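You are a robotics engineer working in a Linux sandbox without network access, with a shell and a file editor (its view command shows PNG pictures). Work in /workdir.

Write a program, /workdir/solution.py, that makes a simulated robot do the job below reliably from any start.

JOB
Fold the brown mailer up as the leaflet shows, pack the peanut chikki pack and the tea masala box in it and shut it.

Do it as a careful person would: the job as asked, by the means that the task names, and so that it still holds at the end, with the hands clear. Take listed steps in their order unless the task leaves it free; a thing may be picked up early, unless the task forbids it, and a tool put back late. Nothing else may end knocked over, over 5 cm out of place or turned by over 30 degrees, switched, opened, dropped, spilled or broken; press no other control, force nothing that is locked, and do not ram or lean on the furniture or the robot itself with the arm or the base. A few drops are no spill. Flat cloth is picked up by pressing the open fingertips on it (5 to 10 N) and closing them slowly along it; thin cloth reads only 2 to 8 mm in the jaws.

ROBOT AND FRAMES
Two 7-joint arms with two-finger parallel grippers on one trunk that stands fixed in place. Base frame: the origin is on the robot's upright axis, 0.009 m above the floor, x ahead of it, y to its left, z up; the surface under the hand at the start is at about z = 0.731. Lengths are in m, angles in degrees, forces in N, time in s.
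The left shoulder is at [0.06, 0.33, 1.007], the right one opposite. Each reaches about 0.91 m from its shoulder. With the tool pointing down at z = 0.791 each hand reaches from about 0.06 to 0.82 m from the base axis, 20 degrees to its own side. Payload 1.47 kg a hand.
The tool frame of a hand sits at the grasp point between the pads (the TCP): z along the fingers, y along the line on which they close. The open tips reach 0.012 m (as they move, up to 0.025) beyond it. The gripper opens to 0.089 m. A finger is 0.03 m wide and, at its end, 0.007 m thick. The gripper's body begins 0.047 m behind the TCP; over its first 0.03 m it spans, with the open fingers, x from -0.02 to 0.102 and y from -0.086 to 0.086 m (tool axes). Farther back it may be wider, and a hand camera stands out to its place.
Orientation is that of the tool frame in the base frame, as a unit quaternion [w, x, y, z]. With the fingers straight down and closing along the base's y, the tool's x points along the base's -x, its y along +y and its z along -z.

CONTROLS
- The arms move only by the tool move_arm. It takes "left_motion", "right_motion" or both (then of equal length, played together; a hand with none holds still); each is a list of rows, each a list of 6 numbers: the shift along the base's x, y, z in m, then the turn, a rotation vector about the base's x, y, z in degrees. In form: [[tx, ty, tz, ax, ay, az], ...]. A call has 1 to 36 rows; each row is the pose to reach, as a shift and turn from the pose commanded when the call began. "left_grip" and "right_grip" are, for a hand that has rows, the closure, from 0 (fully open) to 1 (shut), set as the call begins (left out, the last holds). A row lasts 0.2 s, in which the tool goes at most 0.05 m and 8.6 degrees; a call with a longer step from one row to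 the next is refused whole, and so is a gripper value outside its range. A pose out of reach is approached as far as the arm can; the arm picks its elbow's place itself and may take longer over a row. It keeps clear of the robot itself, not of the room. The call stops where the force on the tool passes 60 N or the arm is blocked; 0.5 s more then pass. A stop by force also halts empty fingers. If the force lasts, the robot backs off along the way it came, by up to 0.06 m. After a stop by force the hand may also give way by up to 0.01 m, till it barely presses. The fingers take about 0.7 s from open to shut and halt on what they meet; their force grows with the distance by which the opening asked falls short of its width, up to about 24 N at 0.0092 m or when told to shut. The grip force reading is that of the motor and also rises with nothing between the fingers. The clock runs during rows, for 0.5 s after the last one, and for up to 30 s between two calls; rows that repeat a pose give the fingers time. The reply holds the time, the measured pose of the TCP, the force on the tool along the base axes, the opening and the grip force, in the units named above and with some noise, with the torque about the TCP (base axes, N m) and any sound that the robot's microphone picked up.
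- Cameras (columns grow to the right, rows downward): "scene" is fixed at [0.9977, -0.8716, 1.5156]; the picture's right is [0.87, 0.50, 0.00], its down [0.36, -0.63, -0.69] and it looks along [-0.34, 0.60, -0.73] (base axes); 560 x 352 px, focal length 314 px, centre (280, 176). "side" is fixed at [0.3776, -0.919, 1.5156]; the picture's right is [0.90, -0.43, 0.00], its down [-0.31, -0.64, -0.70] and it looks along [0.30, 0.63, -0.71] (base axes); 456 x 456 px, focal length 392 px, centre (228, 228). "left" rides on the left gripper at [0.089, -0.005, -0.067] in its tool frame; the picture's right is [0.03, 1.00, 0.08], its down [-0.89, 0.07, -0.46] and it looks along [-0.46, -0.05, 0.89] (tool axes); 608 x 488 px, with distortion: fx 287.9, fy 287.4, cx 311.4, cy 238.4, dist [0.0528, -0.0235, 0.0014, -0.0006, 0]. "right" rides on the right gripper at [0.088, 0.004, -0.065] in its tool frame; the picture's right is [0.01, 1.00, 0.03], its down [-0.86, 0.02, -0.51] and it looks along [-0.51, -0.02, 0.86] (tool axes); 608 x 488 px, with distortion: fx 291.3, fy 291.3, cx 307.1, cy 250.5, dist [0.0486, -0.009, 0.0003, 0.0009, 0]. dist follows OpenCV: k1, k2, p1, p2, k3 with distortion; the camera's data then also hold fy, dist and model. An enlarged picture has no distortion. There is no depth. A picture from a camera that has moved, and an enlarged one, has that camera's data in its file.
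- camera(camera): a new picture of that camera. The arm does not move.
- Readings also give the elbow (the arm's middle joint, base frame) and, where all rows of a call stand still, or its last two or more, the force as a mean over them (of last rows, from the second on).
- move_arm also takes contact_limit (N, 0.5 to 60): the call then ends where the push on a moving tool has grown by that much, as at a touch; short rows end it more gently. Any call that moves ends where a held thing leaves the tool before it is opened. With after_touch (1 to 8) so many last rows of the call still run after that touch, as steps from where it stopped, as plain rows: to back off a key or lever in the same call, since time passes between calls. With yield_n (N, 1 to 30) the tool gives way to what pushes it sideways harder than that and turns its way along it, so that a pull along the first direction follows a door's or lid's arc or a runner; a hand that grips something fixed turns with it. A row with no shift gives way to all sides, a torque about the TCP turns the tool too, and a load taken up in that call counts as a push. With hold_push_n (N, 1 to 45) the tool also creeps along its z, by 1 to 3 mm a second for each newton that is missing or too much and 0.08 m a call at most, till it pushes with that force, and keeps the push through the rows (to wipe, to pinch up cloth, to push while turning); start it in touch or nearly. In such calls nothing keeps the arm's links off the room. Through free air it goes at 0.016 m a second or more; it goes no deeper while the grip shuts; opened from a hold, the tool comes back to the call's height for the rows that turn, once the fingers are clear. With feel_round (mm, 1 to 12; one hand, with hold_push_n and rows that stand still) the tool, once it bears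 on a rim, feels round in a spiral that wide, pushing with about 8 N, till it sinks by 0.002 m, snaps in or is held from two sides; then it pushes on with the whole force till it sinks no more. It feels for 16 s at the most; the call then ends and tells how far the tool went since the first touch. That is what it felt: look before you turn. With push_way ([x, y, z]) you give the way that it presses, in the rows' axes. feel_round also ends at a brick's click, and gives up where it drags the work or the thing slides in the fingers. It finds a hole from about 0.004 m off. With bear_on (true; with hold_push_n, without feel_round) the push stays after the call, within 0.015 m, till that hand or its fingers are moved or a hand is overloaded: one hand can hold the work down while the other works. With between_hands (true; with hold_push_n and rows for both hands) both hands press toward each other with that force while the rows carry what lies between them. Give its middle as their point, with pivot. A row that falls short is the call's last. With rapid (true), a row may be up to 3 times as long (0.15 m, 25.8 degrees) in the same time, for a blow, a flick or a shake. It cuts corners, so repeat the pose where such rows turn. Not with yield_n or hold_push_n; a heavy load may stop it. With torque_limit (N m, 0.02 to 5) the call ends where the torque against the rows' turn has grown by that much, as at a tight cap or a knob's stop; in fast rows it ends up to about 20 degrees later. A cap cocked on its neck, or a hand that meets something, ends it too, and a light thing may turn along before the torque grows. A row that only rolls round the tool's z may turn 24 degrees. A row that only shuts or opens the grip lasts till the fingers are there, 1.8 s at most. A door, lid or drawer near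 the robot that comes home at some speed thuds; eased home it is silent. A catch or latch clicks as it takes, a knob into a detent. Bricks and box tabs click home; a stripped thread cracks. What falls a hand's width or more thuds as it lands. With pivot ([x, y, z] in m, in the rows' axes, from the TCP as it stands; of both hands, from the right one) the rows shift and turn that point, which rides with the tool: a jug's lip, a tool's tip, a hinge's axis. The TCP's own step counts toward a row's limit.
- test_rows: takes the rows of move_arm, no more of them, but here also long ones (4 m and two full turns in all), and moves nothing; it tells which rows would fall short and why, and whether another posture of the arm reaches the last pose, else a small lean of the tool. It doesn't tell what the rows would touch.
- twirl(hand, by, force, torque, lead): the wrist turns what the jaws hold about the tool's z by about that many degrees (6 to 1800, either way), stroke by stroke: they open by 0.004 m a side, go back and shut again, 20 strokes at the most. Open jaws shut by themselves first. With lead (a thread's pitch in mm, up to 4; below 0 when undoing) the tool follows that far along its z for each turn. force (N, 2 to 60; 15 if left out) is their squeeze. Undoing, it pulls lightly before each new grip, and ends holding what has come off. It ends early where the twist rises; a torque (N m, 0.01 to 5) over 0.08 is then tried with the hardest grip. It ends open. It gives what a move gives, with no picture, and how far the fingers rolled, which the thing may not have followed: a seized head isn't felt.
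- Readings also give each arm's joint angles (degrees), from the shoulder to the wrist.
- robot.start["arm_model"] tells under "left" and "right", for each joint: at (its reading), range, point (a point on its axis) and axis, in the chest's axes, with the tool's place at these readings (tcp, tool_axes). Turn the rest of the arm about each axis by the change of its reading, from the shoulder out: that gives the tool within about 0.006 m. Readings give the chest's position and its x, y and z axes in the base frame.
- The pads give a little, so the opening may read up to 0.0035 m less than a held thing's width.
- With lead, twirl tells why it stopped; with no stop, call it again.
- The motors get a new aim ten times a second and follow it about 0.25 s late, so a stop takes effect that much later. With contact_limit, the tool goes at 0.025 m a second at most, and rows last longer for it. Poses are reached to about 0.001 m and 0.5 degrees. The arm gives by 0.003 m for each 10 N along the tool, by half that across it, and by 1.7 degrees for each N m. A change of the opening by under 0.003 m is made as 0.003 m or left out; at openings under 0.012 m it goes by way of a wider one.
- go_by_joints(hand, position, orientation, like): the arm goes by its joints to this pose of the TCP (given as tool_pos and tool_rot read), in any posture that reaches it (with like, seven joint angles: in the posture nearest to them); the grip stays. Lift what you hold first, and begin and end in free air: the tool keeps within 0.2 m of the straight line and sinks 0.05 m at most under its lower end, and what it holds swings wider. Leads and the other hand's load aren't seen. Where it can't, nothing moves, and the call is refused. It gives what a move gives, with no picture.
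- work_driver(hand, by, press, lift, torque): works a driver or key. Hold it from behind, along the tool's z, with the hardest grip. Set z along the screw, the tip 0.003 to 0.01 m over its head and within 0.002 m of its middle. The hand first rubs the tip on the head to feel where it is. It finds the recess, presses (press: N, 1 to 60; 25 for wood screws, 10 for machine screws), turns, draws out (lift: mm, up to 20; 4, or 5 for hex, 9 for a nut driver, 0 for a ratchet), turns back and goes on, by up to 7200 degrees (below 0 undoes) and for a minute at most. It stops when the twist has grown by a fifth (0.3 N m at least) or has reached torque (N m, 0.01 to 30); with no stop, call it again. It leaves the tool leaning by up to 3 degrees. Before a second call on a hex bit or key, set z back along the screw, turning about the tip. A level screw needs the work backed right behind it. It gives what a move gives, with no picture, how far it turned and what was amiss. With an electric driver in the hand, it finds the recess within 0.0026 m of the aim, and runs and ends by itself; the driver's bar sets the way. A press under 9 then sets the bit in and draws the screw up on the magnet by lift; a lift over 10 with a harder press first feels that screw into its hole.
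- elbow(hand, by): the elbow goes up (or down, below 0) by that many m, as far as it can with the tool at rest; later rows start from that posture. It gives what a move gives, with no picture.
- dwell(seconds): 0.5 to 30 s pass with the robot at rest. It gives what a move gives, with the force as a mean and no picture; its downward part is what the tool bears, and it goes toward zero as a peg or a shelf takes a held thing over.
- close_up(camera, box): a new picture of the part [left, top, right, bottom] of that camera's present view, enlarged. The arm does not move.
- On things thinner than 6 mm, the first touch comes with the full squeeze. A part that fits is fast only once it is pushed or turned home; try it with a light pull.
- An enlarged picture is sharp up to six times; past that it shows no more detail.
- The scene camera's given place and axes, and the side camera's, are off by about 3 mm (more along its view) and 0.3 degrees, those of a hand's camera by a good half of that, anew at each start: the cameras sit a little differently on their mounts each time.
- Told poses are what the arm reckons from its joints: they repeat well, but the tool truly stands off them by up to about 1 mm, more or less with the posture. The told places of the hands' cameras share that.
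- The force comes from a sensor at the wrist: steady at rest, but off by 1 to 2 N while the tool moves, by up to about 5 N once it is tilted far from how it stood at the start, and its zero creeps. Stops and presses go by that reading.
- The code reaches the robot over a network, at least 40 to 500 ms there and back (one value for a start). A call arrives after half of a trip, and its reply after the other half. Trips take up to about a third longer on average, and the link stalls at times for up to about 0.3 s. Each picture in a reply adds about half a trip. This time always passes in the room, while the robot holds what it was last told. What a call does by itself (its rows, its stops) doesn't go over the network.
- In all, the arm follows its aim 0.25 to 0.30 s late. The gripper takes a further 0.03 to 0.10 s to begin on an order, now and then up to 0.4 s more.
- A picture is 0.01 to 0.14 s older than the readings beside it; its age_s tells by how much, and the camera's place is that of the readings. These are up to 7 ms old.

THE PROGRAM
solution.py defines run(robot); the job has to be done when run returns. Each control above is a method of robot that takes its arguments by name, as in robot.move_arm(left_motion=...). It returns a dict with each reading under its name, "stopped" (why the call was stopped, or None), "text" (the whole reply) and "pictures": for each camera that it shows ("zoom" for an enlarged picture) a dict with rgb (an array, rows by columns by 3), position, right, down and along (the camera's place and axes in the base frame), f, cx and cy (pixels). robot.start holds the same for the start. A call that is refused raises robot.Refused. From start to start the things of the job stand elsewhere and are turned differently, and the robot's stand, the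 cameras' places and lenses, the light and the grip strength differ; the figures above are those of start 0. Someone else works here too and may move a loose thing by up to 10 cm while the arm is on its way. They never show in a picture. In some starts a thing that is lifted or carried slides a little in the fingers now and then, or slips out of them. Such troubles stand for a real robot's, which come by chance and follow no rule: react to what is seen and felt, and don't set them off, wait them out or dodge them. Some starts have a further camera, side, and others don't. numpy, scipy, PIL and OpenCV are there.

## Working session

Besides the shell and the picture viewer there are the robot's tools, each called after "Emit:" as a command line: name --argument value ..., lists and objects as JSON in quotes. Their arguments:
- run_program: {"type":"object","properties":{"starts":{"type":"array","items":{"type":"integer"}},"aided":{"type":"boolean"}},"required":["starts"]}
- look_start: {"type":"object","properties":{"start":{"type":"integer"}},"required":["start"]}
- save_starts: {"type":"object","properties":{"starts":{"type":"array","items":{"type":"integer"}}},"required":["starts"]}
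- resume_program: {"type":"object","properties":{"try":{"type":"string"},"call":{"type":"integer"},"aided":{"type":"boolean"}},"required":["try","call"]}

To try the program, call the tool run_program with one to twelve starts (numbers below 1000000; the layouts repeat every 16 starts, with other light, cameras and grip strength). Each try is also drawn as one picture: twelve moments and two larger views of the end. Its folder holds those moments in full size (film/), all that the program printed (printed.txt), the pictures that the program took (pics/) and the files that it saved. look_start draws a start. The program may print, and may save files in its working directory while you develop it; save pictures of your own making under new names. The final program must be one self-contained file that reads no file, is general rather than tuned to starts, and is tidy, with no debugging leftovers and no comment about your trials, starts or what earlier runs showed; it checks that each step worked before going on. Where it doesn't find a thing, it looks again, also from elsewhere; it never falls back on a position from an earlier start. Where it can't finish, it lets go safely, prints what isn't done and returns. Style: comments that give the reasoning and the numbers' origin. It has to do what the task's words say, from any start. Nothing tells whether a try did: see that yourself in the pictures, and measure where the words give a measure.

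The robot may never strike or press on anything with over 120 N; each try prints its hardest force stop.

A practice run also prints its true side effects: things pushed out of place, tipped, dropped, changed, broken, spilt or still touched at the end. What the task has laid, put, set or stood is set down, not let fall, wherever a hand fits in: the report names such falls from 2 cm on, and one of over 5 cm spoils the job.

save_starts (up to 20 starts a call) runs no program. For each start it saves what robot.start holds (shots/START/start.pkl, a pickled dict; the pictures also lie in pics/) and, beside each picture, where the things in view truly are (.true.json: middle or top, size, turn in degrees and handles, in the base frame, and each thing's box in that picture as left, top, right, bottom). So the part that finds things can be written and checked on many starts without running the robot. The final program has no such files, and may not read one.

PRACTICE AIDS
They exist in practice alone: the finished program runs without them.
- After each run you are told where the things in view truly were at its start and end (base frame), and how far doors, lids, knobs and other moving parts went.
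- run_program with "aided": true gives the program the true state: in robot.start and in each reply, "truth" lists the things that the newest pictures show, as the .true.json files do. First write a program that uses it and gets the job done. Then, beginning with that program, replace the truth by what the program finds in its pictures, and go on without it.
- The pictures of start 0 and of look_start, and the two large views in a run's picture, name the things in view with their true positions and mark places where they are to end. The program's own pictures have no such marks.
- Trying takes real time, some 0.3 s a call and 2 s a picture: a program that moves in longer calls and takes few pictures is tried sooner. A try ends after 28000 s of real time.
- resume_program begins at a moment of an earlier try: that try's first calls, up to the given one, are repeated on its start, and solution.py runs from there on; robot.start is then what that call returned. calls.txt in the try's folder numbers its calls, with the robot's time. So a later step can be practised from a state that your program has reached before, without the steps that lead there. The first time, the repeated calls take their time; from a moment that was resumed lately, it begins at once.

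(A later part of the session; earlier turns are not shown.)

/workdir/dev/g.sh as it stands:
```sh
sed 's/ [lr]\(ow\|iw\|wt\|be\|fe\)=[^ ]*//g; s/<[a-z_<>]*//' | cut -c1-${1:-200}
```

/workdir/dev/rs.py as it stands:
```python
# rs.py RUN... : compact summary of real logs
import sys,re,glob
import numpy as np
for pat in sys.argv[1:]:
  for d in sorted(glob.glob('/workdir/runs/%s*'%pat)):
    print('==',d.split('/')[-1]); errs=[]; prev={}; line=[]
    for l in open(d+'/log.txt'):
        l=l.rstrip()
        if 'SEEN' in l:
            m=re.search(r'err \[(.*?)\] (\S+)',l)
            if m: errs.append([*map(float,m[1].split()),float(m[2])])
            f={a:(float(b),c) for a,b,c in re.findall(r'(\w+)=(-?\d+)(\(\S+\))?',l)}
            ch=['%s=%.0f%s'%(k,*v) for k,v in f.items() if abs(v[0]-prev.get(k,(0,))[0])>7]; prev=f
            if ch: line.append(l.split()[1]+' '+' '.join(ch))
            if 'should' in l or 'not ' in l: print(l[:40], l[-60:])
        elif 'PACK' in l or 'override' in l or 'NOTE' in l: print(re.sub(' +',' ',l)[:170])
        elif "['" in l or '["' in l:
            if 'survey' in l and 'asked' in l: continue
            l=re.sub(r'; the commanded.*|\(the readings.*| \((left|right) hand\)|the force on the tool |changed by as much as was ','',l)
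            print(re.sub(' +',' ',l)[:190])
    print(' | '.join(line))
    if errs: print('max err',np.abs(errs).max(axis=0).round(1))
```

Emit:
run_program --starts '[18,20,29,8,1,3]' --aided true

```text
start 18: the program ran to its end; ended at 626 s after 307 calls; force stops 0; side effects: none; picture: runs/038_start18/film.png
truly, at the start (base frame, m): brown mailer middle [0.557, 0.119, 0.751], turned -94.0 degrees; peanut chikki pack middle [0.634, -0.142, 0.759], turned -95.0 degrees; brown mailer inside top [0.561, 0.119, 0.753], turned -94.0 degrees; tea masala box middle [0.7, 0.386, 0.76], turned -72.0 degrees
truly, at the end (base frame, m): brown mailer middle [0.532, 0.089, 0.751], turned -93.0 degrees; peanut chikki pack middle [0.636, -0.192, 0.759], turned -95.0 degrees; brown mailer inside top [0.536, 0.089, 0.753], turned -93.0 degrees; tea masala box middle [0.697, 0.398, 0.76], turned -72.0 degrees; brown mailer left lid wing middle [0.633, 0.19, 0.859], turned to 1.3 degrees (shut 90.0, open 0.0); brown mailer tuck flap middle [0.657, 0.083, 0.934], turned to -0.0 degrees (shut 90.0, open 0.0); brown mailer right lid wing middle [0.622, -0.021, 0.859], turned to 0.9 degrees (shut 90.0, open 0.0); brown mailer left back ear middle [0.602, 0.2, 0.779], turned to 0.0 degrees (shut 90.0, open 0.0); brown mailer right inner wall middle [0.522, -0.104, 0.751], turned to -0.0 degrees (shut 90.0, open 0.0); brown mailer right front ear middle [0.442, -0.02, 0.752], turned to 0.8 degrees (shut 90.0, open 0.0); brown mailer left inner wall middle [0.542, 0.283, 0.751], turned to -0.0 degrees (shut 90.0, open 0.0); brown mailer right wall top middle [0.524, -0.07, 0.751], turned to 0.0 degrees (shut 90.0, open 0.0); brown mailer lid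 middle [0.628, 0.084, 0.859], turned to -0.8 degrees (shut 90.0, open 0.0); brown mailer left wall top middle [0.54, 0.249, 0.751], turned to -0.0 degrees (shut 90.0, open 0.0); brown mailer right outer wall middle [0.525, -0.035, 0.751], turned to 0.0 degrees (shut 90.0, open 0.0); brown mailer right back ear middle [0.591, -0.027, 0.779], turned to 0.4 degrees (shut 90.0, open 0.0)
truly, parts that move: brown mailer right inner wall turns from 90 (shut) to 0 (open) degrees: 0 at the start, 0 to 0 on the way, -0 at the end; brown mailer right wall top turns from 90 (shut) to 0 (open) degrees: 0 at the start, 0 to 0 on the way, 0 at the end; brown mailer right front ear turns from 90 (shut) to 0 (open) degrees: -0 at the start, -0 to 0.9 on the way, 0.8 at the end; brown mailer right outer wall turns from 90 (shut) to 0 (open) degrees: -0 at the start, -0 to 0.9 on the way, 0 at the end; brown mailer right back ear turns from 90 (shut) to 0 (open) degrees: 0 at the start, 0 to 1 on the way, 0.4 at the end; brown mailer front wall turns from 90 (shut) to 0 (open) degrees: -0 at the start, -0 to 1.3 on the way, 0 at the end; brown mailer back wall turns from 90 (shut) to 0 (open) degrees: -0 at the start, -0.1 to 130.8 on the way, 69.3 at the end; brown mailer left outer wall turns from 90 (shut) to 0 (open) degrees: -0 at the start, -0 to 0.6 on the way, 0 at the end
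Trying the front wall again: the edge of the front wall was not felt.
Trying the front wall again: the edge of the front wall was not felt.
Trying the front wall again: the edge of the front wall was not felt.
Trying the front wall again: the edge of the front wall was not felt.
Stopped, as the front wall could not be folded. Not done: folding the mailer up, packing it, shutting it.

start 20: the program ran to its end; ended at 1213 s after 581 calls; force stops 0; side effects: none; picture: runs/038_start20/film.png
truly, at the start (base frame, m): brown mailer middle [0.603, -0.073, 0.733], turned -110.0 degrees; peanut chikki pack middle [0.691, 0.315, 0.74], turned -95.0 degrees; brown mailer inside top [0.607, -0.075, 0.734], turned -110.0 degrees; tea masala box middle [0.668, -0.331, 0.742], turned -121.0 degrees; brown mailer left front ear middle [0.563, 0.062, 0.733], turned to -0.0 degrees (shut 90.0, open 0.0); brown mailer left wall top middle [0.658, 0.077, 0.733], turned to 0.0 degrees (shut 90.0, open 0.0); brown mailer left outer wall middle [0.646, 0.044, 0.733], turned to -0.0 degrees (shut 90.0, open 0.0); brown mailer left inner wall middle [0.67, 0.109, 0.733], turned to 0.0 degrees (shut 90.0, open 0.0); brown mailer front wall middle [0.523, -0.044, 0.733], turned to 0.0 degrees (shut 90.0, open 0.0); brown mailer right front ear middle [0.485, -0.151, 0.733], turned to -0.0 degrees (shut 90.0, open 0.0); brown mailer right inner wall middle [0.536, -0.256, 0.733], turned to 0.0 degrees (shut 90.0, open 0.0); brown mailer right wall top middle [0.548, -0.223, 0.733], turned to 0.0 degrees (shut 90.0, open 0.0); brown mailer right outer wall middle [0.56, -0.191, 0.733], turned to -0.0 degrees (shut 90.0, open 0.0); brown mailer left back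 ear middle [0.721, 0.004, 0.733], turned to 0.0 degrees (shut 90.0, open 0.0); cleaner bottle middle [0.58, 0.488, 0.857], turned -8.0 degrees; brown mailer back wall middle [0.683, -0.103, 0.733], turned to -0.0 degrees (shut 90.0, open 0.0)
truly, at the end (base frame, m): brown mailer middle [0.619, -0.048, 0.733], turned -88.0 degrees; peanut chikki pack middle [0.691, 0.315, 0.74], turned -95.0 degrees; brown mailer inside top [0.623, -0.048, 0.734], turned -88.0 degrees; tea masala box middle [0.698, -0.375, 0.742], turned -121.0 degrees; brown mailer right lid wing middle [0.719, -0.15, 0.84], turned to 1.1 degrees (shut 90.0, open 0.0); brown mailer left wall top middle [0.616, 0.08, 0.789], turned to 41.0 degrees (shut 90.0, open 0.0); brown mailer left inner wall middle [0.617, 0.049, 0.798], turned to 71.5 degrees (shut 90.0, open 0.0); brown mailer right inner wall middle [0.625, -0.242, 0.733], turned to 0.0 degrees (shut 90.0, open 0.0); brown mailer tuck flap middle [0.746, -0.045, 0.914], turned to 0.2 degrees (shut 90.0, open 0.0); brown mailer left front ear middle [0.577, 0.038, 0.769], turned to 95.7 degrees (shut 90.0, open 0.0); brown mailer left lid wing middle [0.714, 0.06, 0.84], turned to -0.8 degrees (shut 90.0, open 0.0); brown mailer left outer wall middle [0.617, 0.063, 0.759], turned to 56.4 degrees (shut 90.0, open 0.0); brown mailer right wall top middle [0.624, -0.208, 0.733], turned to -0.0 degrees (shut 90.0, open 0.0); brown mailer right back ear middle [0.665, -0.138, 0.77], turned to 87.8 degrees (shut 90.0, open 0.0); cleaner bottle middle [0.58, 0.488, 0.857], turned -8.0 degrees; brown mailer right front ear middle [0.582, -0.139, 0.769], turned to 89.1 degrees (shut 90.0, open 0.0)
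truly, parts that move: brown mailer left front ear turns from 90 (shut) to 0 (open) degrees: -0 at the start, -0 to 163.5 on the way, 95.7 at the end; brown mailer left wall top turns from 90 (shut) to 0 (open) degrees: 0 at the start, 0 to 71 on the way, 41 at the end; brown mailer left outer wall turns from 90 (shut) to 0 (open) degrees: -0 at the start, -0 to 101 on the way, 56.4 at the end; brown mailer left inner wall turns from 90 (shut) to 0 (open) degrees: 0 at the start, 0 to 120.3 on the way, 71.5 at the end; brown mailer front wall turns from 90 (shut) to 0 (open) degrees: 0 at the start, 0 to 127.4 on the way, 73.3 at the end; brown mailer right front ear turns from 90 (shut) to 0 (open) degrees: -0 at the start, -0 to 155.4 on the way, 89.1 at the end; brown mailer right inner wall turns from 90 (shut) to 0 (open) degrees: 0 at the start, 0 to 0 on the way, 0 at the end; brown mailer right wall top turns from 90 (shut) to 0 (open) degrees: 0 at the start, 0 to 0 on the way, -0 at the end
Trying the left outer wall again: the tabs did not click.
Trying the left outer wall again: the walls did not come upright.
Trying the left outer wall again: the walls did not come upright.
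Trying the left outer wall again: the walls did not come upright.
Stopped, as the left outer wall could not be folded. Not done: folding the mailer up, packing it, shutting it.

start 29: the program ran to its end; ended at 1158 s after 529 calls; force stops 0; side effects: none; picture: runs/038_start29/film.png
truly, at the start (base frame, m): brown mailer middle [0.589, -0.074, 0.739], turned -73.0 degrees; peanut chikki pack middle [0.679, 0.268, 0.746], turned -116.0 degrees; brown mailer inside top [0.593, -0.073, 0.74], turned -73.0 degrees; tea masala box middle [0.689, -0.37, 0.748], turned -66.0 degrees; brown mailer left inner wall middle [0.531, 0.111, 0.739], turned to 0.0 degrees (shut 90.0, open 0.0); brown mailer right front ear middle [0.542, -0.208, 0.739], turned to -0.0 degrees (shut 90.0, open 0.0); brown mailer left wall top middle [0.541, 0.079, 0.739], turned to 0.0 degrees (shut 90.0, open 0.0); brown mailer right inner wall middle [0.646, -0.259, 0.739], turned to 0.0 degrees (shut 90.0, open 0.0); brown mailer right wall top middle [0.636, -0.227, 0.739], turned to 0.0 degrees (shut 90.0, open 0.0); brown mailer left back ear middle [0.635, 0.06, 0.739], turned to 0.0 degrees (shut 90.0, open 0.0); brown mailer left outer wall middle [0.552, 0.045, 0.739], turned to -0.0 degrees (shut 90.0, open 0.0); brown mailer right outer wall middle [0.626, -0.193, 0.739], turned to -0.0 degrees (shut 90.0, open 0.0); brown mailer left lid wing middle [0.719, 0.077, 0.739], turned to 0.0 degrees (shut 90.0, open 0.0); brown mailer front wall middle [0.507, -0.099, 0.739], turned to -0.0 degrees (shut 90.0, open 0.0); brown mailer left front ear middle [0.475, 0.01, 0.739], turned to -0.0 degrees (shut 90.0, open 0.0); cleaner bottle middle [0.802,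 0.41, 0.863], turned -23.0 degrees
truly, at the end (base frame, m): brown mailer middle [0.6, -0.069, 0.739], turned -94.0 degrees; peanut chikki pack middle [0.709, 0.219, 0.746], turned -116.0 degrees; brown mailer inside top [0.604, -0.07, 0.74], turned -94.0 degrees; tea masala box middle [0.689, -0.37, 0.748], turned -66.0 degrees; brown mailer right lid wing middle [0.684, -0.181, 0.848], turned to -1.2 degrees (shut 90.0, open 0.0); brown mailer tuck flap middle [0.718, -0.078, 0.924], turned to 0.1 degrees (shut 90.0, open 0.0); brown mailer right wall top middle [0.591, -0.197, 0.795], turned to 40.4 degrees (shut 90.0, open 0.0); dish gel refill middle [0.708, -0.579, 0.851], turned -174.0 degrees; brown mailer right inner wall middle [0.593, -0.166, 0.805], turned to 71.2 degrees (shut 90.0, open 0.0); brown mailer left lid wing middle [0.699, 0.029, 0.848], turned to 1.3 degrees (shut 90.0, open 0.0); brown mailer right back ear middle [0.635, -0.161, 0.775], turned to 93.6 degrees (shut 90.0, open 0.0); brown mailer lid middle [0.691, -0.076, 0.848], turned to -0.5 degrees (shut 90.0, open 0.0); brown mailer left front ear middle [0.569, 0.024, 0.774], turned to 88.3 degrees (shut 90.0, open 0.0); brown mailer right outer wall middle [0.592, -0.18, 0.765], turned to 56.4 degrees (shut 90.0, open 0.0); brown mailer left inner wall middle [0.615, 0.124, 0.739], turned to -0.0 degrees (shut 90.0, open 0.0); brown mailer left wall top middle [0.613, 0.09, 0.739], turned to -0.0 degrees (shut 90.0, open 0.0)
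truly, parts that move: brown mailer left inner wall turns from 90 (shut) to 0 (open) degrees: 0 at the start, 0 to 0 on the way, -0 at the end; brown mailer right front ear turns from 90 (shut) to 0 (open) degrees: -0 at the start, -0 to 162.7 on the way, 94.6 at the end; brown mailer left wall top turns from 90 (shut) to 0 (open) degrees: 0 at the start, -0.1 to 0 on the way, -0 at the end; brown mailer right inner wall turns from 90 (shut) to 0 (open) degrees: 0 at the start, 0 to 119.3 on the way, 71.2 at the end; brown mailer right wall top turns from 90 (shut) to 0 (open) degrees: 0 at the start, 0 to 70.7 on the way, 40.4 at the end; brown mailer left back ear turns from 90 (shut) to 0 (open) degrees: 0 at the start, 0 to 154.3 on the way, 87.4 at the end; brown mailer left outer wall turns from 90 (shut) to 0 (open) degrees: -0 at the start, -0 to 0.8 on the way, 0.1 at the end; brown mailer right outer wall turns from 90 (shut) to 0 (open) degrees: -0 at the start, -0 to 100.9 on the way, 56.4 at the end
Trying the right outer wall again: the tabs did not click.
Trying the right outer wall again: the walls did not come upright.
Trying the right outer wall again: the walls did not come upright.
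Trying the right outer wall again: the walls did not come upright.
Stopped, as the right outer wall could not be folded. Not done: folding the mailer up, packing it, shutting it.

start 8: the program ran to its end; ended at 1207 s after 567 calls; force stops 0; side effects: none; picture: runs/038_start8/film.png
truly, at the start (base frame, m): brown mailer middle [0.594, -0.042, 0.737], turned -77.0 degrees; peanut chikki pack middle [0.73, 0.315, 0.745], turned -106.0 degrees; brown mailer inside top [0.598, -0.041, 0.738], turned -77.0 degrees; tea masala box middle [0.554, -0.292, 0.746], turned -133.0 degrees; brown mailer right front ear middle [0.538, -0.172, 0.737], turned to -0.0 degrees (shut 90.0, open 0.0); brown mailer right wall top middle [0.63, -0.198, 0.737], turned to 0.0 degrees (shut 90.0, open 0.0); brown mailer right inner wall middle [0.638, -0.231, 0.737], turned to 0.0 degrees (shut 90.0, open 0.0); brown mailer right outer wall middle [0.622, -0.164, 0.737], turned to -0.0 degrees (shut 90.0, open 0.0); brown mailer front wall middle [0.511, -0.062, 0.737], turned to 0.0 degrees (shut 90.0, open 0.0); cleaner bottle middle [0.674, 0.482, 0.861], turned 81.0 degrees; brown mailer right back ear middle [0.701, -0.134, 0.737], turned to 0.0 degrees (shut 90.0, open 0.0); brown mailer back wall middle [0.677, -0.023, 0.737], turned to -0.0 degrees (shut 90.0, open 0.0); brown mailer left front ear middle [0.486, 0.049, 0.737], turned to -0.0 degrees (shut 90.0, open 0.0); brown mailer right lid wing middle [0.783, -0.106, 0.737], turned to 0.0 degrees (shut 90.0, open 0.0); steel water bottle middle [0.743, -0.531, 0.849], turned 88.0 degrees; brown mailer left outer wall middle [0.565, 0.079, 0.737], turned to -0.0 degrees (shut 90.0, open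 0.0)
truly, at the end (base frame, m): brown mailer middle [0.619, -0.027, 0.737], turned -81.0 degrees; peanut chikki pack middle [0.631, -0.059, 0.748], turned -171.0 degrees; brown mailer inside top [0.623, -0.026, 0.738], turned -81.0 degrees; tea masala box middle [0.628, 0.009, 0.749], turned 10.0 degrees; brown mailer left wall top middle [0.605, 0.062, 0.801], turned to 80.9 degrees (shut 90.0, open 0.0); brown mailer right wall top middle [0.634, -0.116, 0.801], turned to 80.5 degrees (shut 90.0, open 0.0); brown mailer left front ear middle [0.575, 0.057, 0.767], turned to 89.5 degrees (shut 90.0, open 0.0); brown mailer left outer wall middle [0.605, 0.066, 0.769], turned to 89.6 degrees (shut 90.0, open 0.0); brown mailer left lid wing middle [0.607, 0.054, 0.776], turned to 89.7 degrees (shut 90.0, open 0.0); brown mailer left inner wall middle [0.606, 0.059, 0.77], turned to 98.4 degrees (shut 90.0, open 0.0); brown mailer right lid wing middle [0.633, -0.107, 0.776], turned to 90.9 degrees (shut 90.0, open 0.0); brown mailer right front ear middle [0.604, -0.121, 0.767], turned to 89.5 degrees (shut 90.0, open 0.0); brown mailer left back ear middle [0.634, 0.067, 0.767], turned to 89.5 degrees (shut 90.0, open 0.0); brown mailer lid middle [0.62, -0.027, 0.799], turned to 89.7 degrees (shut 90.0, open 0.0); brown mailer right inner wall middle [0.633, -0.112, 0.77], turned to 98.7 degrees (shut 90.0, open 0.0); brown mailer right outer wall middle [0.634, -0.119, 0.769], turned to 89.6 degrees (shut 90.0, open 0.0)
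truly, parts that move: brown mailer right front ear turns from 90 (shut) to 0 (open) degrees: -0 at the start, -0 to 162.8 on the way, 89.5 at the end; brown mailer right wall top turns from 90 (shut) to 0 (open) degrees: 0 at the start, 0 to 90 on the way, 80.5 at the end; brown mailer right inner wall turns from 90 (shut) to 0 (open) degrees: 0 at the start, 0 to 109.2 on the way, 98.7 at the end; brown mailer right outer wall turns from 90 (shut) to 0 (open) degrees: -0 at the start, -0 to 101.6 on the way, 89.6 at the end; brown mailer front wall turns from 90 (shut) to 0 (open) degrees: 0 at the start, 0 to 128.1 on the way, 89.2 at the end; brown mailer right back ear turns from 90 (shut) to 0 (open) degrees: 0 at the start, 0 to 159.6 on the way, 89.5 at the end; brown mailer back wall turns from 90 (shut) to 0 (open) degrees: -0 at the start, -0 to 130.6 on the way, 91.1 at the end; brown mailer left front ear turns from 90 (shut) to 0 (open) degrees: -0 at the start, -0 to 157.1 on the way, 89.5 at the end

start 1: the program ran to its end; ended at 1457 s after 599 calls; force stops 0; side effects: none; picture: runs/038_start1/film.png
truly, at the start (base frame, m): brown mailer middle [0.594, -0.035, 0.743], turned -111.0 degrees; peanut chikki pack middle [0.643, 0.304, 0.75], turned -104.0 degrees; brown mailer inside top [0.598, -0.036, 0.744], turned -111.0 degrees; tea masala box middle [0.589, -0.319, 0.751], turned -144.0 degrees; brown mailer right front ear middle [0.476, -0.112, 0.743], turned to -0.0 degrees (shut 90.0, open 0.0); brown mailer right inner wall middle [0.526, -0.217, 0.743], turned to 0.0 degrees (shut 90.0, open 0.0); brown mailer right wall top middle [0.538, -0.185, 0.743], turned to 0.0 degrees (shut 90.0, open 0.0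); brown mailer right outer wall middle [0.55, -0.152, 0.743], turned to -0.0 degrees (shut 90.0, open 0.0); brown mailer left front ear middle [0.555, 0.101, 0.743], turned to -0.0 degrees (shut 90.0, open 0.0); brown mailer front wall middle [0.514, -0.005, 0.743], turned to 0.0 degrees (shut 90.0, open 0.0); brown mailer right back ear middle [0.633, -0.171, 0.743], turned to 0.0 degrees (shut 90.0, open 0.0); brown mailer left outer wall middle [0.638, 0.082, 0.743], turned to -0.0 degrees (shut 90.0, open 0.0); brown mailer left wall top middle [0.65, 0.115, 0.743], turned to 0.0 degrees (shut 90.0, open 0.0); brown mailer left inner wall middle [0.662, 0.147, 0.743], turned to 0.0 degrees (shut 90.0, open 0.0); brown mailer back wall middle [0.674, -0.065, 0.743], turned to -0.0 degrees (shut 90.0, open 0.0); brown mailer right lid wing middle [0.716, -0.193, 0.743], turned to 0.0 degrees (shut 90.0, open 0.0)
truly, at the end (base frame, m): brown mailer middle [0.601, -0.011, 0.743], turned -86.0 degrees; peanut chikki pack middle [0.685, 0.274, 0.75], turned -104.0 degrees; brown mailer inside top [0.605, -0.011, 0.744], turned -86.0 degrees; tea masala box middle [0.652, -0.373, 0.751], turned -144.0 degrees; brown mailer left wall top middle [0.593, 0.116, 0.799], turned to 45.5 degrees (shut 90.0, open 0.0); brown mailer right lid wing middle [0.701, -0.11, 0.852], turned to 1.1 degrees (shut 90.0, open 0.0); brown mailer left inner wall middle [0.595, 0.084, 0.807], turned to 68.0 degrees (shut 90.0, open 0.0); brown mailer left lid wing middle [0.687, 0.1, 0.852], turned to 1.4 degrees (shut 90.0, open 0.0); brown mailer left front ear middle [0.557, 0.074, 0.778], turned to 94.2 degrees (shut 90.0, open 0.0); brown mailer left outer wall middle [0.594, 0.099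, 0.769], turned to 56.8 degrees (shut 90.0, open 0.0); brown mailer right inner wall middle [0.614, -0.205, 0.743], turned to -0.0 degrees (shut 90.0, open 0.0); wheat flour canister middle [0.538, -0.583, 0.794], turned -18.0 degrees; brown mailer right wall top middle [0.611, -0.171, 0.743], turned to -0.0 degrees (shut 90.0, open 0.0); brown mailer left back ear middle [0.637, 0.08, 0.779], turned to 92.9 degrees (shut 90.0, open 0.0); brown mailer right back ear middle [0.649, -0.101, 0.779], turned to 83.8 degrees (shut 90.0, open 0.0); brown mailer tuck flap middle [0.722, -0.004, 0.927], turned to 0.1 degrees (shut 90.0, open 0.0)
truly, parts that move: brown mailer right front ear turns from 90 (shut) to 0 (open) degrees: -0 at the start, -0 to 155.8 on the way, 89.4 at the end; brown mailer right inner wall turns from 90 (shut) to 0 (open) degrees: 0 at the start, 0 to 0 on the way, -0 at the end; brown mailer right wall top turns from 90 (shut) to 0 (open) degrees: 0 at the start, 0 to 0 on the way, -0 at the end; brown mailer right outer wall turns from 90 (shut) to 0 (open) degrees: -0 at the start, -0 to 0.8 on the way, 0 at the end; brown mailer left front ear turns from 90 (shut) to 0 (open) degrees: -0 at the start, -0 to 162.1 on the way, 94.2 at the end; brown mailer front wall turns from 90 (shut) to 0 (open) degrees: 0 at the start, 0 to 130.1 on the way, 75.5 at the end; brown mailer right back ear turns from 90 (shut) to 0 (open) degrees: 0 at the start, 0 to 154.7 on the way, 83.8 at the end; brown mailer left outer wall turns from 90 (shut) to 0 (open) degrees: -0 at the start, -0 to 101 on the way, 56.8 at the end
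Trying the left outer wall again: the tabs did not click.
Trying the left outer wall again: the walls did not come upright.
Trying the left outer wall again: the walls did not come upright.
Trying the left outer wall again: the walls did not come upright.
Stopped, as the left outer wall could not be folded. Not done: folding the mailer up, packing it, shutting it.

start 3: the program ran to its end; ended at 1462 s after 665 calls; force stops 0; side effects: none; picture: runs/038_start3/film.png
truly, at the start (base frame, m): brown mailer middle [0.597, 0.019, 0.747], turned -73.0 degrees; peanut chikki pack middle [0.729, 0.315, 0.754], turned -125.0 degrees; brown mailer inside top [0.601, 0.02, 0.748], turned -73.0 degrees; tea masala box middle [0.639, -0.315, 0.756], turned -85.0 degrees; brown mailer right front ear middle [0.55, -0.115, 0.747], turned to -0.0 degrees (shut 90.0, open 0.0); brown mailer right inner wall middle [0.654, -0.167, 0.747], turned to 0.0 degrees (shut 90.0, open 0.0); brown mailer right wall top middle [0.644, -0.134, 0.747], turned to 0.0 degrees (shut 90.0, open 0.0); brown mailer right outer wall middle [0.634, -0.101, 0.747], turned to -0.0 degrees (shut 90.0, open 0.0); brown mailer front wall middle [0.516, -0.006, 0.747], turned to 0.0 degrees (shut 90.0, open 0.0); brown mailer right back ear middle [0.711, -0.065, 0.747], turned to 0.0 degrees (shut 90.0, open 0.0); tamarind canister middle [0.69, -0.527, 0.802], turned 15.0 degrees; brown mailer back wall middle [0.679, 0.044, 0.747], turned to -0.0 degrees (shut 90.0, open 0.0); brown mailer right lid wing middle [0.79, -0.032, 0.747], turned to 0.0 degrees (shut 90.0, open 0.0); steel tumbler middle [0.681, 0.527, 0.798], turned 125.0 degrees; brown mailer left front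 ear middle [0.484, 0.103, 0.747], turned to -0.0 degrees (shut 90.0, open 0.0)
truly, at the end (base frame, m): brown mailer middle [0.579, 0.006, 0.747], turned -90.0 degrees; peanut chikki pack middle [0.589, -0.027, 0.757], turned 180.0 degrees; brown mailer inside top [0.583, 0.006, 0.748], turned -90.0 degrees; tea masala box middle [0.589, 0.04, 0.759], turned 2.0 degrees; brown mailer left wall top middle [0.578, 0.096, 0.81], turned to 81.4 degrees (shut 90.0, open 0.0); brown mailer right wall top middle [0.58, -0.084, 0.81], turned to 80.6 degrees (shut 90.0, open 0.0); brown mailer left front ear middle [0.548, 0.096, 0.777], turned to 89.5 degrees (shut 90.0, open 0.0); brown mailer left outer wall middle [0.578, 0.1, 0.779], turned to 89.6 degrees (shut 90.0, open 0.0); brown mailer left lid wing middle [0.578, 0.087, 0.786], turned to 92.0 degrees (shut 90.0, open 0.0); brown mailer left inner wall middle [0.578, 0.093, 0.78], turned to 97.9 degrees (shut 90.0, open 0.0); brown mailer right lid wing middle [0.58, -0.075, 0.786], turned to 91.5 degrees (shut 90.0, open 0.0); brown mailer right front ear middle [0.549, -0.084, 0.777], turned to 89.5 degrees (shut 90.0, open 0.0); brown mailer right inner wall middle [0.58, -0.08, 0.78], turned to 98.7 degrees (shut 90.0, open 0.0); brown mailer right outer wall middle [0.58, -0.087, 0.779], turned to 89.6 degrees (shut 90.0, open 0.0); brown mailer lid middle [0.579, 0.006, 0.809], turned to 89.2 degrees (shut 90.0, open 0.0); brown mailer left back ear middle [0.608, 0.097, 0.776], turned to 89.5 degrees (shut 90.0, open 0.0)
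truly, parts that move: brown mailer right front ear turns from 90 (shut) to 0 (open) degrees: -0 at the start, -0 to 163 on the way, 89.5 at the end; brown mailer right inner wall turns from 90 (shut) to 0 (open) degrees: 0 at the start, 0 to 110.5 on the way, 98.7 at the end; brown mailer right wall top turns from 90 (shut) to 0 (open) degrees: 0 at the start, 0 to 90.1 on the way, 80.6 at the end; brown mailer right outer wall turns from 90 (shut) to 0 (open) degrees: -0 at the start, -0 to 101.2 on the way, 89.6 at the end; brown mailer front wall turns from 90 (shut) to 0 (open) degrees: 0 at the start, 0 to 129.6 on the way, 89.2 at the end; brown mailer right back ear turns from 90 (shut) to 0 (open) degrees: 0 at the start, 0 to 158.6 on the way, 89.5 at the end; brown mailer back wall turns from 90 (shut) to 0 (open) degrees: -0 at the start, -0 to 130 on the way, 91.2 at the end; brown mailer right lid wing turns from 90 (shut) to 0 (open) degrees: 0 at the start, 0 to 157 on the way, 91.5 at the end
```

```bash
cd /workdir; for s in 20 8; do echo == $s; grep -h "press_home\|click\|BEAR holding_ears" runs/038_start$s/log.txt | sh dev/g.sh 150 | head -$([ $s = 20 ] && echo 14 || echo 48) | awk 'NR<=14 || /click/ || !/BEAR/ || / 15\.\]| 26\.\]| 8\.\]| 48\.\]/'; done
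```

```text
== 20
#305 BEAR holding_ears r [-8.7 90.1 42. ] [ 0.  0. 30.] F [ 2.1 -0.8 19.5] False o2.7 
#325 BEAR press_home l [-3.1 89.  41. ] [ 0.  0. 15.] F [-1.3 -0.  14.8] True o9.4 
#326 BEAR press_home l [-3.1 89.1 40.8] [ 0.  0. 26.] F [ 0.7 -1.3 24.1] True o9.4 
#328  press_home l [-4.7 86.7 40.8] F [0.4 0.6 0. ] o12.9  
#329 BEAR press_home l [-4.2 86.6 40.1] [0. 0. 8.] F [-1.7  0.2  7.8] True o12.5 
#331 BEAR press_home l [-4.2 86.8 39.2] [ 0.  0. 13.] F [-0.8  0.4 13. ] True o12.5 
#332 BEAR press_home l [-4.3 86.9 39. ] [ 0.  0. 18.] F [ 2.  -1.5 15.9] True o12.5 
#333 BEAR press_home l [-4.3 87.  38.8] [ 0.  0. 23.] F [-1.1 -0.7 23.5] True o12.5 
#334 BEAR press_home l [-4.4 87.  38.5] [ 0.  0. 28.] F [-1.7  0.6 28.2] True o12.5 
#335 BEAR press_home l [-4.5 87.1 38.4] [ 0.  0. 33.] F [ 2.4 -0.8 31.1] True o12.5 
#336 BEAR press_home l [-4.4 86.9 38.2] [ 0.  0. 38.] F [-0.6 -0.1 38.4] True o12.5 
#336 BEAR press_home l [-4.4 86.9 38.2] [ 0.  0. 43.] F [-0.6 -0.1 38.4] True o12.5 
#337 BEAR press_home l [-4.5 87.  38. ] [ 0.  0. 48.] F [ 1.5 -1.3 45. ] True o12.5 
#354 BEAR press_home l [-3.4 89.1 40.9] [ 0.  0. 15.] F [ 0.2 -0.7 13.8] True o9.4 
== 8
#319 BEAR holding_ears l [-7.6 89.4 48.3] [ 0.  0. 30.] F [-1.   0.2 27.2] True o2.8 
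#336 BEAR press_home r [-2.3 90.6 44.6] [ 0.  0. 15.] F [-0.6  0.3 14.9] True o9.2 
#337 BEAR press_home r [-2.4 90.6 44.3] [ 0.  0. 26.] F [-1.2 -0.3 24.1] True o9.2 
#339  press_home r [-1.9 90.6 45.6] F [ 0.6  0.6 -0.1] o12.4  
#341  bear r [-3.4 91.5 38.9] F [ 0.7 -0.4  6.1] o12.4 ['heard: click, click'] 
#342 BEAR press_home r [-3.4 91.5 38.7] [0. 0. 8.] F [-0.1 -0.4  8.2] True o12.4 
#406 BEAR press_home l [-0.9 89.4 47.7] [ 0.  0. 15.] F [-1.9  0.7 15.6] True o9.6 
#407 BEAR press_home l [-1.  89.4 47.4] [ 0.  0. 26.] F [-1.7  0.6 23. ] True o9.2 
#409  press_home l [-1.9 89.9 47.3] F [ 0.2 -0.   0.1] o12.4  
#410  bear l [-2.4 90.7 43.2] F [ 0.9 -1.7  1.5] o12.8 ['heard: click, click'] 
#412 BEAR press_home l [-3.8 90.4 39.5] [0. 0. 8.] F [0.7 0.1 7.1] True o12.4 
```

```bash
cd /workdir; grep -h "prise\|NOTE\|SEEN" runs/038_start18/log.txt | sh dev/g.sh 170 | sed -n '5,24p'; for s in 20 29 8 1 3; do grep -h "prise" runs/038_start$s/log.txt | sh dev/g.sh 100 | sed -n '4,5p'; done
```

```text
  SEEN #89  | [556.5 119.5 751.1] -4.2 err [-0.2  0.6  1.6] 0.2 
#95  prise l [182.9 102.2  22. ] F [0.7 1.3 2.5] o75.5  
#98  prise l [183.7  74.4  66.1] F [0.9 4.  2.8] o76.2  
#99  prise l [182.8 105.1  64.1] F [ 0.  -0.1 -0.1] o60.2  
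  SEEN #123 bw=62 llw=28 tf=-2 | [559.4 100.3 751.1] -1.5 err [-0.6  1.3  1.6] 0.3 
  SEEN #136 bw=62 llw=28 | [559.8  99.8 751.1] -1.4 err [0.1 1.2 1.6] 0.2 
  SEEN #151 bw=71 llw=4(+3) | [558.7  98.8 751.1] -2.0 err [-0.5  1.8  1.6] 0.2 
  SEEN #161 bw=71 llw=4(+3) | [558.7  98.9 751.1] -2.0 err [-0.1  1.   1.6] 0.1 
#166 BEAR prise l [-87.1  32.4  20.1] [0. 0. 3.] F [-0.   0.1  0. ] False o74.9 
#167  prise l [-84.1  32.4  20.9] F [ 0.1 -0.2 -0.1] o74.9  
#169 BEAR prise l [-73.8  32.   25.1] [-10.   0.   0.] F [-0.1  0.1 -0.1] False o74.9 
  SEEN #178 bw=70 fw=4 llw=4(+3) | [551.6  96.9 751.1] -2.2 err [-0.4  1.4  1.6] 0.2 
  NOTE Trying the front wall again: the edge of the front wall was not felt.
  SEEN #196 bw=70 fw=3(+3) llw=4(+3) | [551.7  96.8 751.1] -2.2 err [-0.2  1.8  1.6] 0.0 
#201 BEAR prise l [-86.4  32.6  20. ] [0. 0. 3.] F [-0.2 -0.  -0.1] False o74.9 
#202  prise l [-83.5  32.9  20.5] F [-0.1  0.1 -0.1] o74.9  
#204 BEAR prise l [-74.4  33.3  24.3] [-10.   0.   0.] F [-0.1  0.2  0. ] False o74.9 
  SEEN #213 bw=70 fw=4 llw=4(+3) | [545.3  95.5 751.1] -2.3 err [0.1 1.5 1.6] -0.2 
  NOTE Trying the front wall again: the edge of the front wall was not felt.
  SEEN #232 bw=70 fw=2 llw=5(+3) | [545.9  95.8 751.1] -2.3 err [-0.1  1.7  1.6] -0.0 
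#145 BEAR prise r [-86.1  32.7  20. ] [0. 0. 3.] F [ 0.3 -0.   0.1] False o74.9 
#146  prise r [-82.9  32.7  19.2] F [ 0.2 -0.  -0.1] o74.9  
#138 BEAR prise l [-85.9  32.6  19.8] [0. 0. 3.] F [-0.1  0.2  0.1] False o74.8 
#139  prise l [-82.5  32.6  19.5] F [-0.2  0.1  0. ] o74.8  
#165  prise l [-83.8  31.8  21.4] F [-1.5  0.2  3. ] o75.6  
#169  prise l [-51.2  33.6  70.5] F [-6.9  0.8  3.5] o76.8  
#162 BEAR prise r [-86.2  32.7  20.5] [0. 0. 3.] F [ 0.5 -0.9  1.5] False o75.2 
#163  prise r [-84.7  32.6  20.5] F [-2.8 -0.3  3. ] o75.6  
#236 BEAR prise l [-87.4  32.8  20.4] [0. 0. 3.] F [-0.1  0.2  0.3] False o74.9 
#237  prise l [-84.   32.9  19.8] F [-0.2  0.2  0.2] o74.9  
```

```bash
cd /workdir; for r in 036_start5 036_start14 036_start15 038_start8 038_start3; do grep SEEN runs/$r/log.txt | tail -1 | cut -c1-230; done; for s in 18 20 29 8 1 3; do grep -m1 SEEN runs/038_start$s/log.txt | cut -c1-70; grep -h "prise" runs/038_start$s/log.txt | sh dev/g.sh 100 | head -1; done; python3 dev/rs.py 038_start3 038_start8 | cut -c1-200 | grep -v "slide.*stop" | head -70
```

```text
  SEEN #432 bw=92 fw=89 lbe=90 lfe=90 liw=91 llw=90 low=90 lwt=97(+6) l=88 rbe=93(+3) rfe=89 riw=93(+6) rlw=90 row=90 rwt=87(-7) tf=88 | [607.4  -2.4 749.4] -1.0 err [ 0.5  0.7 -0.1] 0.2 
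  SEEN #423 bw=92 fw=89 lbe=90 lfe=90 liw=93(+6) llw=92 low=91 lwt=87(-7) l=88 rbe=91 rfe=89 riw=90 rlw=89 row=89 rwt=90 tf=88 | [578.5  -7.7 740.4] -3.5 err [-0.1 -0.6 -1.1] 0.1 
  SEEN #429 bw=92 fw=88 lbe=90 lfe=90 liw=93 llw=90 low=90 lwt=87(-5) l=86(-4) rbe=94(+4) rfe=89 riw=93(+6) rlw=91 row=90 rwt=86(-6) tf=89 | [587.3  36.3 749.1] -20.9 err [-0.9  0.1  0.6] -0.1 
  SEEN #568 bw=92 fw=89 lbe=94(+5) lfe=91 liw=88(-10) llw=90 low=90 lwt=90(+9) l=85(-5) rbe=92 rfe=92(+3) riw=88(-11) rlw=91 row=90 rwt=91(+10) tf=89 | [620.9 -25.8 735.5] 8.9 err [1.6 0.8 0.1] -0.0 
  SEEN #666 bw=92 fw=89 lbe=93(+4) lfe=92 liw=88(-10) llw=92 low=90 lwt=91(+9) l=87 rbe=92 rfe=91 riw=88(-11) rlw=90 row=90 rwt=90(+10) tf=89 | [579.9   7.2 746.3] 0.7 err [0.9 0.9 0.9] 0.0 
  SEEN #36  | [555.7 118.8 751.1] -4.1 err [-0.6 -0.1  1.6] 0.2 
#95  prise l [182.9 102.2  22. ] F [0.7 1.3 2.5] o75.5  
  SEEN #34  | [602.8 -74.1 731.5] -20.2 err [ 0.1 -0.8  0.1] -0.0 
#76  prise r [184.5 104.   23.2] F [-0.1  2.2  4.4] o75.3  
  SEEN #36  | [589.6 -73.3 738.4] 17.6 err [1.2 0.4 1. ] 0.4 
#66  prise l [184.  103.1  22. ] F [0.6 1.6 3.1] o75.6  
  SEEN #37  | [594.6 -42.  735.5] 13.0 err [1.1 0.2 0.1] -0.3 
#96  prise l [185.3 102.8  23.7] F [-0.4  1.3  3.5] o75.6  
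  SEEN #37  | [594.2 -34.9 741.7] -20.5 err [-0.2 -0.   0.3] 0.0 
#95  prise r [184.6 104.   23. ] F [-0.2  2.2  3.2] o75.6  
  SEEN #36  | [597.8  19.8 746.3] 17.1 err [0.7 0.7 0.9] 0.2 
#167  prise l [183.7 104.5  22.4] F [-1.1  2.2  4.1] o75.5  
== 038_start3
 PACK p #42 [212. 243.8 0. ] 38 [81.9 38.1 18.8] err [-0.4 0.2] 0.4 [-2.1 -0.9 1.8]
 PACK p #57 [169.9 290. 0. ] 38 [82.1 38.5 19. ] err [-0.7 0. ] 0.4 [-1.9 -0.5 2. ]
 PACK p #72 [169.8 289.7 0. ] 38 [82. 38.5 19. ] err [-0.6 -0. ] 0.4 [-2. -0.5 2. ]
 PACK p #87 [170.2 290.3 0. ] 38 [82. 38.5 19. ] err [-0.6 0.2] 0.5 [-2. -0.5 2. ]
 PACK p #102 [169.5 290. 0. ] 38 [82. 38.5 19. ] err [-0.2 -0.1] 0.4 [-2. -0.5 2. ]
 PACK p #117 [168.9 290.2 0. ] 38 [82. 38.5 19. ] err [ 0.3 -0. ] 0.4 [-2. -0.5 2. ]
 PACK p #132 [169.9 290.7 0. ] 38 [82. 38.6 19. ] err [ 0.1 -0.2] 0.4 [-2. -0.4 2. ]
 PACK t #138 [ -57.7 -330.9 0. ] 78 [81.1 44.6 19.1] err [1.2 0.6] 0.1 [ 0.1 -1.4 -1.9]
 PACK t #153 [ -11.7 -320.9 0. ] 78 [80.7 44.8 19. ] err [1.3 0.6] -0.1 [-0.3 -1.2 -2. ]
#427 bear r [-4.1 90.9 38.1] F [ 4.4 -2.6 12.2] o12.5 ['heard: click, click']
#496 bear l [-1.7 91.2 42.3] F [ 2.4 -1.7 1.6] o12.8 ['heard: click, click']
 PACK p #511 [105.5 339.7 0. ] 55 [82. 38.5 19. ] err [0. 0.2] 0.5 [-2. -0.5 2. ]
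 PACK p #553 [ 11.7 -32.4 0. ] 179 [87.1 38.3 19. ] err [2.7 1.5] 0.2 [ 3.1 -0.7 2. ]
 PACK t #556 [ 93.9 -299.8 0. ] 93 [80.3 44.7 18.9] err [1.8 0.4] -0.2 [-0.7 -1.3 -2.1]
 PACK t #572 [10.9 35. 0. ] 2 [81. 42.3 18.9] err [1. 3.] 0.2 [-0. -3.7 -2.1]
#196 bw=61 llw=27 | #222 bw=71 llw=4 | #261 fw=75 | #282 lbe=91 | #304 fw=66 lfe=92 | #327 rbe=91 | #350 rfe=92(-3) | #381 riw=14(-12) row=56 rwt=33(+11) | #401 bw=88 fw=83 | #437 riw=88(-11) row=90 r
max err [1.5 1.2 0.9 0.4]
== 038_start8
 PACK p #43 [212.2 317.4 0. ] 60 [90.6 42. 19.2] err [ 0.2 -0.1] -0.8 [-1.4 -1. 0.2]
 PACK t #51 [ -94.6 -234.2 0. ] 34 [75.4 42. 19.1] err [0.9 0.5] -0.0 [-0.6 0. -0.9]
#52 swing_to enter<slide r [-130.1 260.6 230.3] F [-0.2 0.4 0.3] o88.8 ['poor reach 8 [ 1. -0. -0. 118. 0. 63. -162.]']
 PACK t #68 [ -79.9 -253.6 0. ] 11 [75.4 41.9 19.3] err [1. 0.3] -0.1 [-0.6 -0.1 -0.7]
 PACK t #83 [ -1.7 -289.1 0. ] 11 [75.1 41.8 19.4] err [ 1.2 -0.6] -0.1 [-0.9 -0.2 -0.6]
#341 bear r [-3.4 91.5 38.9] F [ 0.7 -0.4 6.1] o12.4 ['heard: click, click']
#410 bear l [-2.4 90.7 43.2] F [ 0.9 -1.7 1.5] o12.8 ['heard: click, click']
 PACK p #424 [182.1 314.2 0. ] 62 [90.6 42.1 19.2] err [-0.1 0.2] -0.8 [-1.4 -0.9 0.2]
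 PACK p #441 [ 7. -34.1 0. ] 180 [91.6 42.3 19.1] err [ 1.3 -0.4] -0.7 [-0.4 -0.7 0.1]
 PACK t #444 [ 136.1 -277.3 0. ] 35 [75. 41.7 19.4] err [ 1. -0.3] -0.1 [-1. -0.3 -0.6]
 PACK t #459 [ 0.9 -285.3 0. ] 35 [75.4 42. 19.2] err [1.2 0.2] -0.1 [-0.6 -0. -0.8]
 PACK t #475 [15.4 34.4 0. ] 1 [72.9 40.6 18.9] err [2.6 1.6] -0.1 [-3.1 -1.4 -1.1]
#124 bw=62 llw=28 | #150 bw=72 llw=3 | #188 fw=74 | #209 lbe=91 | #230 fw=64 lfe=92 | #253 rbe=91 | #274 rfe=92 | #303 riw=11(-3) row=46 rwt=35(+3) | #323 bw=86 fw=85(+3) | #352 riw=88(-11) row=89 rwt
max err [1.6 1.9 0.1 0.5]
```

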